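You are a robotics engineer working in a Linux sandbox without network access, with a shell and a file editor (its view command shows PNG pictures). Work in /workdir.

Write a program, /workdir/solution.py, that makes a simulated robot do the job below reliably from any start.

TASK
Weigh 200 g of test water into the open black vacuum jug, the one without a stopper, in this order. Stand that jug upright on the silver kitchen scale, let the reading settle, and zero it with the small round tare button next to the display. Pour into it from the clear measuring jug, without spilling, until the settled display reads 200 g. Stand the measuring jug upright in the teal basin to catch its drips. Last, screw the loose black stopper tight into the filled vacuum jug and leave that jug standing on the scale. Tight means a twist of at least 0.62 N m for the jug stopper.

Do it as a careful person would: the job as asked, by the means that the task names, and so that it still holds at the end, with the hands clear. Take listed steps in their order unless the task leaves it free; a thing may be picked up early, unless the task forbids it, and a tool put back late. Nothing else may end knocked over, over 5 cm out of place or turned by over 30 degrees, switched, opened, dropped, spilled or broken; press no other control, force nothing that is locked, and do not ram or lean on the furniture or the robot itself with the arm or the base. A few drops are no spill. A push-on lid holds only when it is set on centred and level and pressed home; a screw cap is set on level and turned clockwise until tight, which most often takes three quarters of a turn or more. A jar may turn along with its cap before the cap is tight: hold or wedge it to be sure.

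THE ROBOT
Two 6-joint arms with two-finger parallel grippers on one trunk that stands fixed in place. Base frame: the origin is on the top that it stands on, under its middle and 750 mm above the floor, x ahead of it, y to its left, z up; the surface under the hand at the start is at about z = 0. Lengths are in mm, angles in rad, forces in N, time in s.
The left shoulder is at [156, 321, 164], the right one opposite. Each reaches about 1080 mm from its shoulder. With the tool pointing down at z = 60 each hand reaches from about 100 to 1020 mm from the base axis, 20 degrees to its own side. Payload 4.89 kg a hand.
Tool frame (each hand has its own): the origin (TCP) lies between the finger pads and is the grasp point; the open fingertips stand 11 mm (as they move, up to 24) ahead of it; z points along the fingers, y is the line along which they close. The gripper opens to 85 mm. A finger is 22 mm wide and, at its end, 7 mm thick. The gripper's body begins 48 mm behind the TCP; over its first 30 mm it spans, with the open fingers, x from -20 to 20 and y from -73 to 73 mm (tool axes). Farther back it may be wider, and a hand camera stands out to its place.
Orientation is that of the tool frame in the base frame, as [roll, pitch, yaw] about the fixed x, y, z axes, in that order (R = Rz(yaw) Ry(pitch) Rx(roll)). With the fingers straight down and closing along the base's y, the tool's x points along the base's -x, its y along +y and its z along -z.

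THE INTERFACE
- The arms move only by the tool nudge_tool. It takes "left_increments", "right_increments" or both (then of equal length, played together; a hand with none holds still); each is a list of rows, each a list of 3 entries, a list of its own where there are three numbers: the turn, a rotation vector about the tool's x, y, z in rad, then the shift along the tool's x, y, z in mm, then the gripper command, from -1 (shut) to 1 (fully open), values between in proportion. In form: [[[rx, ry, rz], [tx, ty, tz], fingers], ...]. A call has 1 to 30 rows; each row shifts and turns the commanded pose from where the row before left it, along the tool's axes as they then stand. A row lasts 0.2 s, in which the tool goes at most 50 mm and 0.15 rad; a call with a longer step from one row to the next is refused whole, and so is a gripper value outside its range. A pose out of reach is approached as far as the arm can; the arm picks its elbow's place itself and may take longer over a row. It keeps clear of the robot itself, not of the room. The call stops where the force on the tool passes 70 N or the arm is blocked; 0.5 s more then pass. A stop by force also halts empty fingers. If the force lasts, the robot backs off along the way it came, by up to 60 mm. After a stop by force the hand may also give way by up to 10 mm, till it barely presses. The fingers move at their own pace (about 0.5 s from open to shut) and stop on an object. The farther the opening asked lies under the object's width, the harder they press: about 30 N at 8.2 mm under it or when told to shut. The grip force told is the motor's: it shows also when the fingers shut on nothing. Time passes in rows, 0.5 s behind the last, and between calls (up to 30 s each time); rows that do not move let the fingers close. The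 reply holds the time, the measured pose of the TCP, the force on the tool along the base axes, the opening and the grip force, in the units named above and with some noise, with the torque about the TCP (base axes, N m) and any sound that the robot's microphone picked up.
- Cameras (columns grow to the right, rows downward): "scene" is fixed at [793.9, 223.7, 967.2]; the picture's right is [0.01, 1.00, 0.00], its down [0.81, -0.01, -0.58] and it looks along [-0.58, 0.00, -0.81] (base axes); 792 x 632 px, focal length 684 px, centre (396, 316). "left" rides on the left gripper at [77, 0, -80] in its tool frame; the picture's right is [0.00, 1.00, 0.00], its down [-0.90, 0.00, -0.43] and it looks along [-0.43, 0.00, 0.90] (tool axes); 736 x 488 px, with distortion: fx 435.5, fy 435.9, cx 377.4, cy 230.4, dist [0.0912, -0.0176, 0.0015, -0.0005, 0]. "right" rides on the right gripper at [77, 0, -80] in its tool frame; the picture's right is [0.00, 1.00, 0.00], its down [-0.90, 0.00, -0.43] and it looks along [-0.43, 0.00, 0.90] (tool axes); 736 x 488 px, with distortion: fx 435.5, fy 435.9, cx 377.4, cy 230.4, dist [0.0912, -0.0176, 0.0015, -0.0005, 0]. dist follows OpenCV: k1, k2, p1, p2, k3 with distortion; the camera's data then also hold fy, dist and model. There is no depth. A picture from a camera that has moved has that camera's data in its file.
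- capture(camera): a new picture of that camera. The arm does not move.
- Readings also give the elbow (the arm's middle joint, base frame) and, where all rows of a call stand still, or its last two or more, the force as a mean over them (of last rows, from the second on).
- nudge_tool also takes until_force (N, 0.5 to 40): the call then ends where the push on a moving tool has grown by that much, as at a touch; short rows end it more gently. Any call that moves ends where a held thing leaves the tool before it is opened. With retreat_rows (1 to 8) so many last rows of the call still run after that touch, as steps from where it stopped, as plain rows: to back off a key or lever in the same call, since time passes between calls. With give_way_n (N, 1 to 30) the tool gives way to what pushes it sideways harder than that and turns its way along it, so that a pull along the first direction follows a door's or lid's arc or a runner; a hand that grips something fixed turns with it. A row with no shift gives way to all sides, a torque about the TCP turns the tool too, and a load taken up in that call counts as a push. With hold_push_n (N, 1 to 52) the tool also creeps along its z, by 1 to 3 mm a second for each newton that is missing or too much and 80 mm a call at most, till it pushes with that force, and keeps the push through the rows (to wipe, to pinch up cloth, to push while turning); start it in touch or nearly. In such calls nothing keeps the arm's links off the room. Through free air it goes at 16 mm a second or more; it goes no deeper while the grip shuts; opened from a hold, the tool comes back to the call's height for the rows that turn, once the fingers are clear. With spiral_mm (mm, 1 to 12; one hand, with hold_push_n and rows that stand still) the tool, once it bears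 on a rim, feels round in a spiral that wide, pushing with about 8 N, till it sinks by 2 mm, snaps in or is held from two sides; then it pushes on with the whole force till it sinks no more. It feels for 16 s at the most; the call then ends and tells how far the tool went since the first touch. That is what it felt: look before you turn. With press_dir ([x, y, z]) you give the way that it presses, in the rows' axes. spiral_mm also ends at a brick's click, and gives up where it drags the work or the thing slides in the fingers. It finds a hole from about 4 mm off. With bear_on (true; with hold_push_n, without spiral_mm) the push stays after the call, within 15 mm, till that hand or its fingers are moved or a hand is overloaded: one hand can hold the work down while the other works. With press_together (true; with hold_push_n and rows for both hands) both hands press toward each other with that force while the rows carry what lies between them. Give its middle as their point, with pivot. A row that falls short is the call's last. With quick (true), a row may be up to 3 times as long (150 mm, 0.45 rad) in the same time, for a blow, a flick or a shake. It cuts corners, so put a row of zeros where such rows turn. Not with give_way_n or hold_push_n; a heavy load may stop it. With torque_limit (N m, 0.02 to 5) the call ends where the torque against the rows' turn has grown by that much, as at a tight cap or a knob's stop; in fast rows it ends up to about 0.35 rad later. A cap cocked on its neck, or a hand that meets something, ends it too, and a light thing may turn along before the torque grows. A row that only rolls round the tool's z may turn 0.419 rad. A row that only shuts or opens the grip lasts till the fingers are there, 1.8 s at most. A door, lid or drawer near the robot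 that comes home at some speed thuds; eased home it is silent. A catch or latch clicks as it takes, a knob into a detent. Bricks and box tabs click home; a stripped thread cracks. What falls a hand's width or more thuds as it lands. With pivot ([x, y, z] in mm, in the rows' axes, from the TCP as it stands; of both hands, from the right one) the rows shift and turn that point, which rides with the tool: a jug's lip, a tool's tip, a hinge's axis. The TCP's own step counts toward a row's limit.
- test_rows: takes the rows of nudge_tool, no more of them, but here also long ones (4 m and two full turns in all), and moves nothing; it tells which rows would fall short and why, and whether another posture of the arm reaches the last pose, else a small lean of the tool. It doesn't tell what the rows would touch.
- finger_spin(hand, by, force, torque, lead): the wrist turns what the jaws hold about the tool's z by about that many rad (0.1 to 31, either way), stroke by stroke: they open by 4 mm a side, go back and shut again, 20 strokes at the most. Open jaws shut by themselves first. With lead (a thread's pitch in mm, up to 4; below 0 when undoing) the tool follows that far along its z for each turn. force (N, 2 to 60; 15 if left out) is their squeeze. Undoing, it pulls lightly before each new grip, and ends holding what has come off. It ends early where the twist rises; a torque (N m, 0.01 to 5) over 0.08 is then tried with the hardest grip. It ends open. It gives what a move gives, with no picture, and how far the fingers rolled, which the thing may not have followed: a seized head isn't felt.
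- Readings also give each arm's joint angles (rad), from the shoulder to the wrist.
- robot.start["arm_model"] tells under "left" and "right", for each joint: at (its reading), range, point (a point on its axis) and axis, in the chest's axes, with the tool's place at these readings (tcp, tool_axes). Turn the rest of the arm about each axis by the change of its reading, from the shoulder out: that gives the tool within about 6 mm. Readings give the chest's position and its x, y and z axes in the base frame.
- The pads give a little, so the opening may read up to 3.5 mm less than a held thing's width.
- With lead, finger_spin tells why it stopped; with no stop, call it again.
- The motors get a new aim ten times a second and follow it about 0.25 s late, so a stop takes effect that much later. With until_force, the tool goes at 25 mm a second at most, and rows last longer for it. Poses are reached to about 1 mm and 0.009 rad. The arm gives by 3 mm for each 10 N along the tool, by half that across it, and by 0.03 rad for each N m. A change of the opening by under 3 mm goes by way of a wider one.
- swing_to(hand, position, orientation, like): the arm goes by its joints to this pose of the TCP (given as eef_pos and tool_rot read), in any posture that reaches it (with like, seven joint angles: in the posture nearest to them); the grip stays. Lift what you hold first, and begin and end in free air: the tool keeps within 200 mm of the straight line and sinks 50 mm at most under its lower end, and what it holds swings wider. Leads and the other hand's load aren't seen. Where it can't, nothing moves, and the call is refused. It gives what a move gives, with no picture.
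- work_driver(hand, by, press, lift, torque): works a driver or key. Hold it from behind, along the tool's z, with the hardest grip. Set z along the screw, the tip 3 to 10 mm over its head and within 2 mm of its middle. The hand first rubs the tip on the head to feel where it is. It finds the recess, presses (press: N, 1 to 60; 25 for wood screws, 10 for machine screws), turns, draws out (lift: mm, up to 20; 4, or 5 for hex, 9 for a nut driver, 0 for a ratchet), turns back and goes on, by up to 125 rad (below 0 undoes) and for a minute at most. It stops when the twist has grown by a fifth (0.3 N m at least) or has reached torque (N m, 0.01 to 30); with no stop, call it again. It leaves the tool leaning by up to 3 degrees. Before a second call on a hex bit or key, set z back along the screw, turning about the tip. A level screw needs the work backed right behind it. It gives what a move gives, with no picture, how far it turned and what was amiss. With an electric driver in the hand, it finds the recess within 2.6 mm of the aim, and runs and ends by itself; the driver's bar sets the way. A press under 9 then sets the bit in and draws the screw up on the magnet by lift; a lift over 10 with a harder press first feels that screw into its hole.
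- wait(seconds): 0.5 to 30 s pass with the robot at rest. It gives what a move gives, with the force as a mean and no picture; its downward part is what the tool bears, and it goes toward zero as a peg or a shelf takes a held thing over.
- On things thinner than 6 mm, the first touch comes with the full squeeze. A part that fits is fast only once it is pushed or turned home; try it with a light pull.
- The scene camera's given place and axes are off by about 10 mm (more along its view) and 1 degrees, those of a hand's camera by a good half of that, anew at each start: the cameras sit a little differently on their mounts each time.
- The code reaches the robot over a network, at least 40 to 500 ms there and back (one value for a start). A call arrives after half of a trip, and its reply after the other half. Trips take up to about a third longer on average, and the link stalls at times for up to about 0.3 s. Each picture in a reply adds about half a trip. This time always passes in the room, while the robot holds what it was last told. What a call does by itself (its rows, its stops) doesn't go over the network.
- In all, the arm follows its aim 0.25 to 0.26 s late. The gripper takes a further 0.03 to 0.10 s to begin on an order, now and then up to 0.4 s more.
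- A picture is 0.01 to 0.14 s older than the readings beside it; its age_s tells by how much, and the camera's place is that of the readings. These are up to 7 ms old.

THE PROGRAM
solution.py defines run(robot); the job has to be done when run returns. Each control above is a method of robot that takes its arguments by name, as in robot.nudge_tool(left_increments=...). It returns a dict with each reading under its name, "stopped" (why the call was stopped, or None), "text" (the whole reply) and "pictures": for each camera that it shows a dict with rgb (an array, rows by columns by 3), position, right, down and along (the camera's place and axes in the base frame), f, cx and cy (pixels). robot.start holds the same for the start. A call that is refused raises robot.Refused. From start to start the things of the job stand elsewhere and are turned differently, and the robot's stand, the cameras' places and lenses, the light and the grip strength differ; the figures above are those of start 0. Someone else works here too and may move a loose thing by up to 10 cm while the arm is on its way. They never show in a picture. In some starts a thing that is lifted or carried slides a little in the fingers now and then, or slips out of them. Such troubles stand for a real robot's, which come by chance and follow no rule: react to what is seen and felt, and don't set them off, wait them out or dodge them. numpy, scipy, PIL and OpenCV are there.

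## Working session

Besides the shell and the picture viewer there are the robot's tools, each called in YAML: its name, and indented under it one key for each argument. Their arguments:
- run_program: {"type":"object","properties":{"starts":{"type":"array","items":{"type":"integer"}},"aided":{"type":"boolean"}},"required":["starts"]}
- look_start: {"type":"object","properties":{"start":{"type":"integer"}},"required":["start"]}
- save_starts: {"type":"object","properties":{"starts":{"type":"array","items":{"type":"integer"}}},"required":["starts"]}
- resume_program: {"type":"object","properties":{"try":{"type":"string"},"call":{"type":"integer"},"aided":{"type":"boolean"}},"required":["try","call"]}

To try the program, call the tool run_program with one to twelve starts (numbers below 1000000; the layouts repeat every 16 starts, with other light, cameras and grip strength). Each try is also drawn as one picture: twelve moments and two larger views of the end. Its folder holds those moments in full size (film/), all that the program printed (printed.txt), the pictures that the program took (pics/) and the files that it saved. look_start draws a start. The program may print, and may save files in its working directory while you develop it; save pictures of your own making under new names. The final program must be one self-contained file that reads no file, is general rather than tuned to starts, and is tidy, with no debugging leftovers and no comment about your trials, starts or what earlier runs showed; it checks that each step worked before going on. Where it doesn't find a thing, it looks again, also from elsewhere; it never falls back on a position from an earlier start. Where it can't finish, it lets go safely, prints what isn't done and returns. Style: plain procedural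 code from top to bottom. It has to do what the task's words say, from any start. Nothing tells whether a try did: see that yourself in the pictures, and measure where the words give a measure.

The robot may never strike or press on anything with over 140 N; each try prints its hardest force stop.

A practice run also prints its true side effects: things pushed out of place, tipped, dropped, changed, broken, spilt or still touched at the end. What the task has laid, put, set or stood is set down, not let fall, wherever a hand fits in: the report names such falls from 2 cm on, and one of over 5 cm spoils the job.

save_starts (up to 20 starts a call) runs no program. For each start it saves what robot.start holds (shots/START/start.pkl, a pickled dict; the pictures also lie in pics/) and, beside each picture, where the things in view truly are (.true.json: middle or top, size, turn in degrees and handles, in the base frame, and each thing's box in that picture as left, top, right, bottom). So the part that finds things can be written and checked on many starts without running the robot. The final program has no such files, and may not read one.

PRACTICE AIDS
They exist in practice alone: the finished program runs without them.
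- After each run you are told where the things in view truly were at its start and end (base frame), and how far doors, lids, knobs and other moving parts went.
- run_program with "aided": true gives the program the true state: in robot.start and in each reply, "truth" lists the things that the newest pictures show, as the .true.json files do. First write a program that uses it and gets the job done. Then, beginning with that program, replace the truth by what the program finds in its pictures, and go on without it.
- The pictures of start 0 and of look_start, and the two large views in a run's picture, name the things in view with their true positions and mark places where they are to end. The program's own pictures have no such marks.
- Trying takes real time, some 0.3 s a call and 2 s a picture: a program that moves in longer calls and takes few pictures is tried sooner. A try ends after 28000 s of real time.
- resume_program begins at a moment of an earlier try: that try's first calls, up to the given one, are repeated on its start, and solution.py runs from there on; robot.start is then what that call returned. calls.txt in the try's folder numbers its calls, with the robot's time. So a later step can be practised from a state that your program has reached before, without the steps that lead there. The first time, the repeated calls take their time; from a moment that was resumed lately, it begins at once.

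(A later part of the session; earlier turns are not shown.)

```bash
cd /workdir; ls; ls src dev; wc -l src/*
```

```text
dev
pics
runs
shots
solution.py
src
start0
dev:
a.png
b.png
build.sh
data.py
exp1.py
exp2.py
exp3.py
exp4.py
exp5.py
exp6.py
exp7.py
exp8.py
exp9.py
fake.py
fit_self.py
fit_shoulder.py
hook_log.py
hook_truth.py
layouts.py
lib.py
moves.py
ocr.pk
ocr_data.py
ocr_make.py
plan_hold.py
plan_tare.py
rect.py
scenes0.png
scenes1.png
scenes2.png
scenes3.png
sheet.py
src_old_1
src_old_2
sub.py
t_cal.py
t_find.py
t_local.py
t_ocr.py
t_rings.py
vis.py
why.py

src:
a_motion.py
b_vision.py
c_job.py
  508 src/a_motion.py
  401 src/b_vision.py
  548 src/c_job.py
 1457 total
```

```bash
cd /workdir; cat src/a_motion.py
```

```text
"""Weigh 200 g of water into the open vacuum jug and screw its stopper in.

Lengths are in mm and angles in rad. The place of a thing is [x, y, z, heading]: the
middle of its foot, and the way that its handle points (the scale: away from its display).
A pose is a pair of a position and a rotation matrix.
"""
from functools import cache
from itertools import combinations, product
from types import SimpleNamespace

import cv2
import numpy as np
from numpy import cos, pi, radians, sin
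from scipy.optimize import least_squares, minimize
from scipy.signal import fftconvolve
from scipy.spatial import cKDTree
from scipy.spatial.transform import Rotation

TARGET_GRAMS = 200
FINAL_TORQUE = 0.85  # N m: with a margin over the 0.62 that counts as tight
SCREW_PUSH = 8.0  # N
READY_TILT, DRY_TILT = 20.0, 47.0  # degrees: the measuring jug does not run yet
GRAMS_A_DEGREE = 21.0

UP = np.array([0.0, 0.0, 1.0])
BENCH = (60, 700), (-560, 720)
NEARBY, FAR = 15.0, 130.0
SLIDE_NOTICED = 2.0
TRIES = 4
OPEN, HANDLE_OPENING, SHUT = 85.0, 55.0, 0.0
CARRYING = {"speed": 22.0, "spin_speed": 0.08}
NOTHING = np.zeros((0, 4))
JOINTS = [0, 1, 3, 4, 5, 6]
USUAL_POSTURE = np.array([0.0, -0.4, 0.0, 1.6, 1.2, pi / 2, 0.0])
REST = {"left": np.array([540.0, 200.0, 520.0]), "right": np.array([540.0, -215.0, 470.0])}

# Views of the bench that keep the shoulders from swinging over it: the point looked at, heading and pitch in degrees.
OVERVIEWS = {
    "left": [((490, 260), 0, 70), ((265, 270), 0, 80), ((280, 350), 90, 70), ((300, 70), -90, 70)],
    "right": [((490, -180), 0, 70), ((265, -150), 0, 80), ((330, -20), 90, 72), ((330, -280), -90, 70)],
}

WORDS = {"jug": "vacuum jug", "measure": "measuring jug", "basin": "basin", "stopper": "stopper",
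         "stack": "stack of jug bases", "scale": "scale"}

# Round things as (radius, height) outlines and rings that show clearly; handles as middle lines and half sizes.
OUTLINE = {
    "jug": [(61, 0), (66, 20), (67.5, 50), (62, 100), (53, 150), (46, 170), (37, 189), (39, 195), (30, 200)],
    "measure": [(48.5, 0), (60, 145)],
    "basin": [(78, 0), (110, 56)],
    "stopper": [(27, 0), (35.5, 15), (35.5, 24), (20, 30), (1, 33)],
    "stack": [(60, 0), (60, 108), (1, 108)],
}
RINGS = {
    "jug": [(38, 198.5), (30, 199.5)],
    "measure": [(59.5, 146), (48.5, 0.5), (41.5, 15)],
    "basin": [(110.5, 53)],
    "stopper": [(34.5, 24)],
    "stack": [(56.5, 108), (39, 79), (52, 82), (31.5, 84)],
    "scale": [(8.5, 20.5)],
}
HANDLE = {
    "jug": [(40, 193), (55, 193), (70, 186), (85, 170), (97, 148), (101, 122), (97, 95), (88, 73), (70, 52)],
    "measure": [(61, 134), (80, 134), (90, 130), (95, 120), (95, 30)],
}
# How well a picture must fit to count, and the height and distance at which a thing is looked at.
GOOD_FIT = {"jug": 0.27, "measure": 0.29, "basin": 0.45, "stopper": 0.38, "stack": 0.42, "scale": 0.45}
SIGHT = {"jug": (190, 270), "measure": (80, 350), "basin": (30, 420), "stopper": (20, 350), "scale": (20, 380)}
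HANDLE_HALVES = {"jug": np.array([4.5, 10.5, 4.5]), "measure": np.array([6.0, 10.5, 6.5])}
JUG_TOP, JUG_SPOUT = 200.0, 60.0
BASIN_FLOOR = 4.0
STOPPER_GRIP = 32.0
MEASURE_LIP = np.array([-71.0, 0.0, 145.0])

# The scale's own frame has its origin under the tare button.
BUTTON = np.array([0.0, 0.0, 21.0])
PAN = np.array([85.0, 52.0, 18.0])
PLATE, PLATE_HALVES = np.array([67.0, 52.0, 18.0]), (89.2, 79.2)
DISPLAY, DISPLAY_HALVES = np.array([0.0, 52.0, 18.5]), (11.8, 29.8)

# The display's type: the ten digits and the "g", each ten columns wide.
TYPE = [
    "   ....      ...      .....     ..++.        ...   .++...+.    ....   ..+++..+.   ..++..    .....             ",
    " .+####+    .###.    .#####+   .#####+.     .###.  +######+   +####+  +########. .######.  .#####+            ",
    " +##++##.  +####.   .###++##. .###++##+     +###.  ###.....  .##++##. .+++++###. ###..+#+  ###.+##.           ",
    " ##.  +#+ .++.##.   .##.  +#+ .##.  +#+    .####   ##.       ##+  ...       +#+ .##.  .## .##.  +#+   .... .. ",
    ".##.  .##  . .##.    .    +#+       +#+   .#++##   ##.      .##.           .#+  .##.  .#+ .##   .##  .###++##.",
    ".##   .##     ##.        .##.      .##.   +#..##   ######+  .##.+++.      .##.   .##..##. .##   .##  ##+  +##.",
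    ".##   .##.    ##.       .+#+     .###.   .#+ .##   ####+##+ .#######.     +#+     #####+  .##+  +##..##.   ##.",
    ".##   .##.    ##.      .##+      .+##+. .#+  .##   .+.  .##..##+  +##    .##.    +##..+#.  +###+###..##    +#.",
    ".##   .##     ##.     .##+          +#+ +#+  .##.        ##..##.  .##.   +##    .##.  .##.  .++..## .##    +#.",
    " ##.  .#+     ##.    .##+      .    .##.#########+       ##..##.   ##.   ##+    .##    ##.      .#+ .##    +#.",
    " +#.  +#+     ##.    ##+      .##.  .## .+++++##+. ++.  .##. +#.  .##   .##.    .##.  .##. ..   +#.  ##.  .##.",
    " .##++##   ..+##+.. .###++++.  ###++##+      .##   ###++##+  .##++##+   .##      ##+..##+  +##++#+   +##+++##.",
    "  .####.   +######+ .#######+  .+####+        #+   .+####+    .####+    .#+      .+####+    +###+     ++++.+#.",
    "    ..                            ..                  ..         .                  ..        .            +#.",
    "                                                                                                     .+.   ## ",
]

# The hand as balls (x, y, z, radius) in the tool frame: palm, side box, camera and body.
HAND_BALLS = np.array([(0, 0, -70, 24), (-34, 0, -92, 21), (-34, 0, -108, 21), (82, 0, -98, 21), (55, 0, -113, 14),
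                       (0, 0, -130, 40), (0, 0, -165, 40), (0, 0, -200, 40)], float)

bot = SimpleNamespace()


class Setback(Exception):
    """Something did not go as planned."""


# ---------------------------------------------------------------- geometry

def heading(angle):
    return np.array([cos(angle), sin(angle), 0.0])


def turn(vector):
    return cv2.Rodrigues(np.asarray(vector, float))[0]


def turn_vector(matrix):
    return cv2.Rodrigues(matrix)[0].ravel()


def wrap(angle):
    return (angle + pi) % (2 * pi) - pi


def frame(place):
    return place[:3], turn(UP * place[3])


def place_of(pose):
    return np.r_[pose[0], np.arctan2(pose[1][1, 0], pose[1][0, 0])]


def compose(outer, inner):
    return outer[0] + outer[1] @ inner[0], outer[1] @ inner[1]


def inverse(pose):
    return -pose[0] @ pose[1], pose[1].T


def carried(pose, points):
    """Points given in a pose's own frame, in the frame around it."""
    return np.asarray(points, float) @ pose[1].T + pose[0]


def seen_from(pose, points):
    return (points - pose[0]) @ pose[1]


def on_thing(place, points):
    return carried(frame(place), points)


def tool_axes(camera_side, lean=0.0, lean_to=0.0):
    """Fingers down, the camera towards one heading and the wrist leaning towards another."""
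    return turn(heading(lean_to + pi / 2) * lean) @ turn(UP * camera_side) @ np.diag([1.0, -1.0, -1.0])


def backed_off(pose, distance):
    return pose[0] - distance * pose[1][:, 2], pose[1]


def raised(pose, height):
    return pose[0] + height * UP, pose[1]


def along_line(corners, step):
    """Evenly spaced points on a line through the corners."""
    corners = np.asarray(corners, float)
    length = np.r_[0, np.cumsum(np.linalg.norm(np.diff(corners, axis=0), axis=1))]
    marks = np.linspace(0, length[-1], int(length[-1] / step) + 2)
    return np.stack([np.interp(marks, length, column) for column in corners.T], axis=1)


def ring(radius, height, step):
    angles = np.linspace(-pi, pi, int(2 * pi * radius / step) + 3, endpoint=False)
    return np.stack([radius * cos(angles), radius * sin(angles), np.full(len(angles), height)], axis=1)


def block(low, high, step=12):
    grid = np.meshgrid(*[np.linspace(a, b, int((b - a) / step) + 2) for a, b in zip(low, high)])
    return np.stack(grid, axis=-1).reshape(-1, 3)


@cache
def surface(name, step=12):
    """Points on a thing, in its own frame."""
    if name == "scale":
        return block(PLATE - (*PLATE_HALVES, 0), PLATE + (*PLATE_HALVES, 0))
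    parts = [ring(radius, height, step) for radius, height in along_line(OUTLINE[name], step)]
    if name in HANDLE:
        line = along_line(HANDLE[name], step)
        parts += [np.stack([line[:, 0] + 5, np.full(len(line), side), line[:, 1] + 3], axis=1) for side in (-10, 10)]
        parts.append([(-JUG_SPOUT, 0, JUG_TOP)] if name == "jug" else [MEASURE_LIP])
    return np.vstack(parts)


def sweep(start, end, laps=0, speed=40.0, spin_speed=0.13):
    """Poses, one a row, that ease from start to end; laps adds whole turns about the vertical."""
    change = end[1] @ start[1].T
    quaternion = Rotation.from_matrix(change).as_quat()
    spin = wrap(2 * np.arctan2(quaternion[2], quaternion[3]))
    tilt = turn_vector(turn(-spin * UP) @ change)
    spin -= laps * np.copysign(2 * pi, spin)
    effort = max(np.linalg.norm(end[0] - start[0]) / speed, np.hypot(spin, np.linalg.norm(tilt)) / spin_speed)
    shares = (1 - cos(np.linspace(0, pi, int(1.6 * effort) + 2)[1:])) / 2
    return [(start[0] + s * (end[0] - start[0]), turn(spin * s * UP) @ turn(tilt * s) @ start[1]) for s in shares]


def route(stations, laps=0, **pace):
    """Sweeps through the stations; the laps go to the leg that turns most."""
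    legs = list(zip(stations, stations[1:]))
    main = np.argmax([np.linalg.norm(a[1] - b[1]) for a, b in legs])
    return [pose for k, (a, b) in enumerate(legs) for pose in sweep(a, b, laps * (k == main), **pace)]


# ---------------------------------------------------------------- reach and clearance

def skeleton(hand, angles):
    """Points on the joints' axes, these axes and the tool's pose, for given joint angles."""
    model = bot.arms[hand]
    rotation, shift = bot.chest
    points, axes = [], []
    for joint in JOINTS:
        points.append(rotation @ model["point"][joint] + shift)
        axes.append(rotation @ model["axis"][joint])
        step = turn(axes[-1] * (angles[joint] - model["at"][joint]))
        rotation, shift = step @ rotation, step @ (shift - points[-1]) + points[-1]
    return np.array(points), np.array(axes), (rotation @ model["tcp"] + shift, rotation @ model["tool_axes"].T)


def posture(hand, pose, angles, limits=True):
    """The joint angles near the given ones that reach the pose, or None."""
    angles = np.array(angles, float)
    for _ in range(30):
        points, axes, (position, rotation) = skeleton(hand, angles)
        error = np.r_[(pose[0] - position) / 300, turn_vector(pose[1] @ rotation.T)]
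        if np.abs(error).max() < 0.004:
            low, high = bot.arms[hand]["range"][JOINTS].T
            free = np.all((angles[JOINTS] > low + 0.1) & (angles[JOINTS] < high - 0.1))
            return angles if not limits or (free and angles[3] > 0.3 and sin(angles[5]) > 0.25) else None
        jacobian = np.c_[np.cross(axes, position - points) / 300, axes].T
        step = np.linalg.solve(jacobian.T @ jacobian + 1e-4 * np.eye(6), jacobian.T @ error)
        angles[JOINTS] += step / max(1.0, np.abs(step).max() / 0.4)
    return None


def arm_balls(hand, angles):
    """The arm's links as balls (x, y, z, radius), from the shoulder to the flange."""
    base, shoulder, elbow, forearm_end, wrist, flange = skeleton(hand, angles)[0]
    links = [(shoulder, elbow, 85, 9), (elbow + shoulder - base, elbow, 60, 2), (elbow, forearm_end, 70, 9),
             (forearm_end, wrist, 52, 4), (wrist, flange, 50, 3)]
    return np.vstack([np.c_[np.linspace(a, b, count), np.full(count, radius)] for a, b, radius, count in links])


def fingertip(opening):
    """How far the fingertips stand ahead of the TCP."""
    return np.interp(opening, [0, 30, 55, 71, 85], [23, 23, 20, 16.5, 11])


def hand_balls(hand, pose, load=None):
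    """A hand at a pose, with the points of its load, as balls in the base frame."""
    half, tip, load = width(hand) / 2, fingertip(width(hand)), load or bot.load[hand]
    finger = np.array([(0, half + 2, tip - 10, 12), (0, half + 4, tip - 30, 13), (0, 0.7 * half + 16, tip - 52, 17),
                       (0, 0.28 * half + 41, -64, 21)])
    points = carried(load.pose, surface(load.name, 20)) if load else np.zeros((0, 3))
    balls = np.vstack([HAND_BALLS, finger, finger * (1, -1, 1, 1), np.c_[points, np.zeros(len(points))]])
    return np.c_[carried(pose, balls[:, :3]), balls[:, 3]]


def gap(balls, others):
    apart = np.linalg.norm(balls[:, None, :3] - others[None, :, :3], axis=2)
    return (apart - balls[:, 3:] - others[:, 3]).min(initial=np.inf)


def obstacles(ignore=()):
    """The robot's mast and feet and the things found so far, as a tree of points."""
    parts = [block((-80, -25, 95), (72, 25, 112))]
    parts += [ring(45 if z < 95 else 15, z, 12) for z in range(0, 900, 15)]
    for model in bot.arms.values():
        foot = (bot.chest[0] @ model["point"][0] + bot.chest[1]) * (1, 1, 0)
        parts += [ring(75, z, 15) + foot for z in range(0, 60, 15)]
    ignore = [*ignore, *(load.name for load in bot.load.values() if load)]
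    parts += [on_thing(place, surface(name)) for name, place in bot.places.items() if name not in ignore]
    return cKDTree(np.vstack(parts))


def clearance(hand, poses, room, load=None, angles=None, other=None):
    """The least gap that hand, arm and load leave along the poses; far below zero if out of reach."""
    angles = joint_angles(hand) if angles is None else angles
    if other is None:
        idle = "right" if hand == "left" else "left"
        other = np.vstack([arm_balls(idle, joint_angles(idle)), hand_balls(idle, bot.aim[idle])])
    least = np.inf
    for pose in poses:
        angles = posture(hand, pose, angles)
        if angles is None:
            return -1000.0
        arm = arm_balls(hand, angles)
        balls = np.vstack([arm, hand_balls(hand, pose, load)])
        gaps = room.query(balls[:, :3], distance_upper_bound=150)[0] - balls[:, 3]
        # The shoulder follows its path closely, so a small gap is ample there.
        gaps[0] *= 3
        # Tall equipment stands along the far left of the bench: the arm keeps out of that corner.
        corner = np.linalg.norm(np.maximum((arm[:, :3] - (370, 415, 410)) * (-1, -1, 1), 0), axis=1) - arm[:, 3]
        least = min(least, gaps.min(), gap(balls, other) - 10, corner.min())
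    return least


def usual_posture(hand, pose):
    """The joint angles at a pose, the last one within half a turn of zero."""
    side = np.arctan2(pose[1][1, 0], pose[1][0, 0])
    angles = USUAL_POSTURE
    for between in sweep((REST[hand], tool_axes(pi)), (pose[0], turn(UP * (pi - side)) @ pose[1]), speed=200, spin_speed=0.5):
        angles = posture(hand, between, angles, limits=False)
        if angles is None:
            return None
    angles[6] += (side - pi) * (1 if hand == "left" else -1)
    angles = posture(hand, pose, angles, limits=False)
    return None if angles is None else np.r_[angles[:6], wrap(angles[6])]


def room_at(hand, poses, room, load=None, other=None):
    """The clearance along poses that the hand has yet to travel to."""
    angles = usual_posture(hand, poses[0])
    return -1000.0 if angles is None else clearance(hand, poses, room, load, angles, other)


def taken_up(hand, poses, load=None):
    """The balls that hand and arm will take up at some poses."""
    postures = [usual_posture(hand, pose) for pose in poses]
    return np.vstack([hand_balls(hand, pose, load) for pose in poses]
                     + [arm_balls(hand, angles) for angles in postures if angles is not None])


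def roomiest(options, rate, enough=15.0, least=-4.0):
    """The first option that leaves enough room, or else the one that leaves most."""
    best, most = None, least
    for option in options:
        room = rate(option)
        if room >= enough:
            return option
        if room > most + 0.5:
            best, most = option, room
    if best is None:
        raise Setback("there is no room for the hand")
    return best


# ---------------------------------------------------------------- moving

def reading(hand, name):
    return np.array(bot.reply[f"{hand}_{name}"], float)


def width(hand):
    return float(reading(hand, "width"))


def joint_angles(hand):
    return reading(hand, "joint angles")


def measured(hand):
    return reading(hand, "eef_pos"), Rotation.from_euler("xyz", reading(hand, "tool_rot")).as_matrix()


def wait(seconds):
    bot.reply = bot.robot.wait(seconds=seconds)


def weight(hand):
    """What the hand bears, in N."""
    wait(1.5)
    return -reading(hand, "mean force")[2]


def follow(hand, poses, **options):
    """Play the poses, one a row. Tells why the arm stopped early, or None."""
    for first in range(0, len(poses), 30):
        start = last = bot.aim[hand]
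        rows = []
        for pose in poses[first:first + 30]:
            rows.append([turn_vector(last[1].T @ pose[1]).tolist(), (last[1].T @ (pose[0] - last[0])).tolist(),
                         2 * bot.opening[hand] / OPEN - 1])
            last = pose
        bot.reply = bot.robot.nudge_tool(**{f"{hand}_increments": rows}, **options)
        bot.aim[hand] = last
        if bot.reply["stopped"] or "hold_push_n" in options:
            straight = np.allclose(start[1], last[1], atol=1e-4) and "hold_push_n" not in options
            bot.aim[hand] = (measured(hand)[0], last[1]) if straight else measured(hand)
        if bot.reply["stopped"]:
            return bot.reply["stopped"]
    return None


def go(hand, poses):
    """Play poses that lie in free air."""
    why = follow(hand, poses)
    if why:
        raise Setback(f"the {hand} arm was stopped on its way ({why})")


def move(hand, pose, **pace):
    go(hand, sweep(bot.aim[hand], pose, **pace))


def feel(hand, pose, force, step=4.0):
    """Go straight towards the pose until the push has grown by force. Tells whether it touched."""
    start = bot.aim[hand][0]
    count = int(np.linalg.norm(pose[0] - start) / step) + 1
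    return bool(follow(hand, [(p, pose[1]) for p in np.linspace(start, pose[0], count + 1)[1:]], until_force=force))


def trim(hand, pose, tolerance=0.8):
    """Correct the small error with which a pose has been reached."""
    for _ in range(3):
        wait(0.5)
        position, rotation = bot.aim[hand] = measured(hand)
        if np.linalg.norm(position - pose[0]) < tolerance and np.linalg.norm(turn_vector(rotation.T @ pose[1])) < 0.008:
            break
        move(hand, pose)
    bot.aim[hand] = pose


def set_fingers(hand, opening):
    """Open or shut the fingers, and tell the width at which they stand."""
    bot.opening[hand] = opening
    follow(hand, [bot.aim[hand]] * 2)
    return width(hand)


def travel(hand, pose, least=-4.0, **pace):
    """Go to a pose by a way that keeps clear of everything known: straight, or up, across and down."""
    start, room = bot.aim[hand], obstacles()
    ways = [[start, pose]]
    for height in (280, 360, 440, 520):
        if height > min(start[0][2], pose[0][2]):
            ways.append([start] + [raised(end, max(0, height - end[0][2])) for end in (start, pose)] + [pose])
    middle = (start[0] + pose[0]) / 2
    ways += [[start, (np.array([x, middle[1], max(middle[2], 430)]), start[1]), pose] for x in (260, 380)]
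    options = (route(way, laps, **pace) for way in ways for laps in (0, 1))
    go(hand, roomiest(options, lambda poses: clearance(hand, poses[::2] + poses[-1:], room), least=least))


def try_travel(hand, pose):
    """Travel to a pose if there is a clear way. Tells whether the hand got there."""
    try:
        travel(hand, pose, least=min(8.0, clearance(hand, [bot.aim[hand]], obstacles()) - 3))
    except Setback:
        if bot.reply["stopped"]:
            raise
        return False
    return True


def rest(hand):
    travel(hand, (REST[hand], tool_axes(pi)))


def get_ready(hand):
    """Bring the arm from its start, high over the bench, to its resting pose in the usual posture."""
    goal = (REST[hand], tool_axes(pi))
    start = bot.aim[hand]
    high = raised(start, max(0, goal[0][2] + 20 - start[0][2]))
    poses = route([start, high, (np.array([goal[0][0], high[0][1], high[0][2]]), high[1]), goal])
    usual, angles = posture(hand, goal, USUAL_POSTURE), joint_angles(hand)
    for pose in poses:
        angles = None if angles is None else posture(hand, pose, angles)
    if angles is not None and np.abs(angles - usual).max() < 0.1:
        go(hand, poses)
        return
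    angles = joint_angles(hand)
    for between in np.linspace(angles, usual, int(np.abs(usual - angles).max() / 0.5) + 2)[1:]:
        position, rotation = skeleton(hand, between)[2]
        bot.reply = bot.robot.swing_to(hand=hand, position=position.tolist(), like=between.tolist(),
                                       orientation=Rotation.from_matrix(rotation).as_euler("xyz").tolist())
        if bot.reply["stopped"]:
            raise Setback(f"the {hand} arm could not swing into its working posture")
    bot.aim[hand] = measured(hand)
    trim(hand, goal)


def given_pose(picture):
    """The camera's place and axes as the robot tells them."""
    axes = np.stack([picture[key] for key in ("right", "down", "along")], axis=1)
    return np.array(picture["position"], float), Rotation.from_matrix(axes).as_matrix()


def connect(robot):
    start = bot.reply = robot.start
    bot.robot = robot
    bot.arms = {hand: {key: np.array(value, float) for key, value in model.items()}
                for hand, model in start["arm_model"].items()}
    bot.chest = np.array(start["chest axes"], float).T, np.array(start["chest position"], float)
    bot.aim = {hand: measured(hand) for hand in REST}
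    bot.opening = {hand: OPEN for hand in REST}
    bot.places = {}
    bot.tare_pressed = False
    bot.load = {hand: None for hand in REST}
    bot.mount = {hand: compose(inverse(bot.aim[hand]), given_pose(start["pictures"][hand])) for hand in REST}
    bot.correction = {hand: (np.zeros(3), np.eye(3)) for hand in REST}
```

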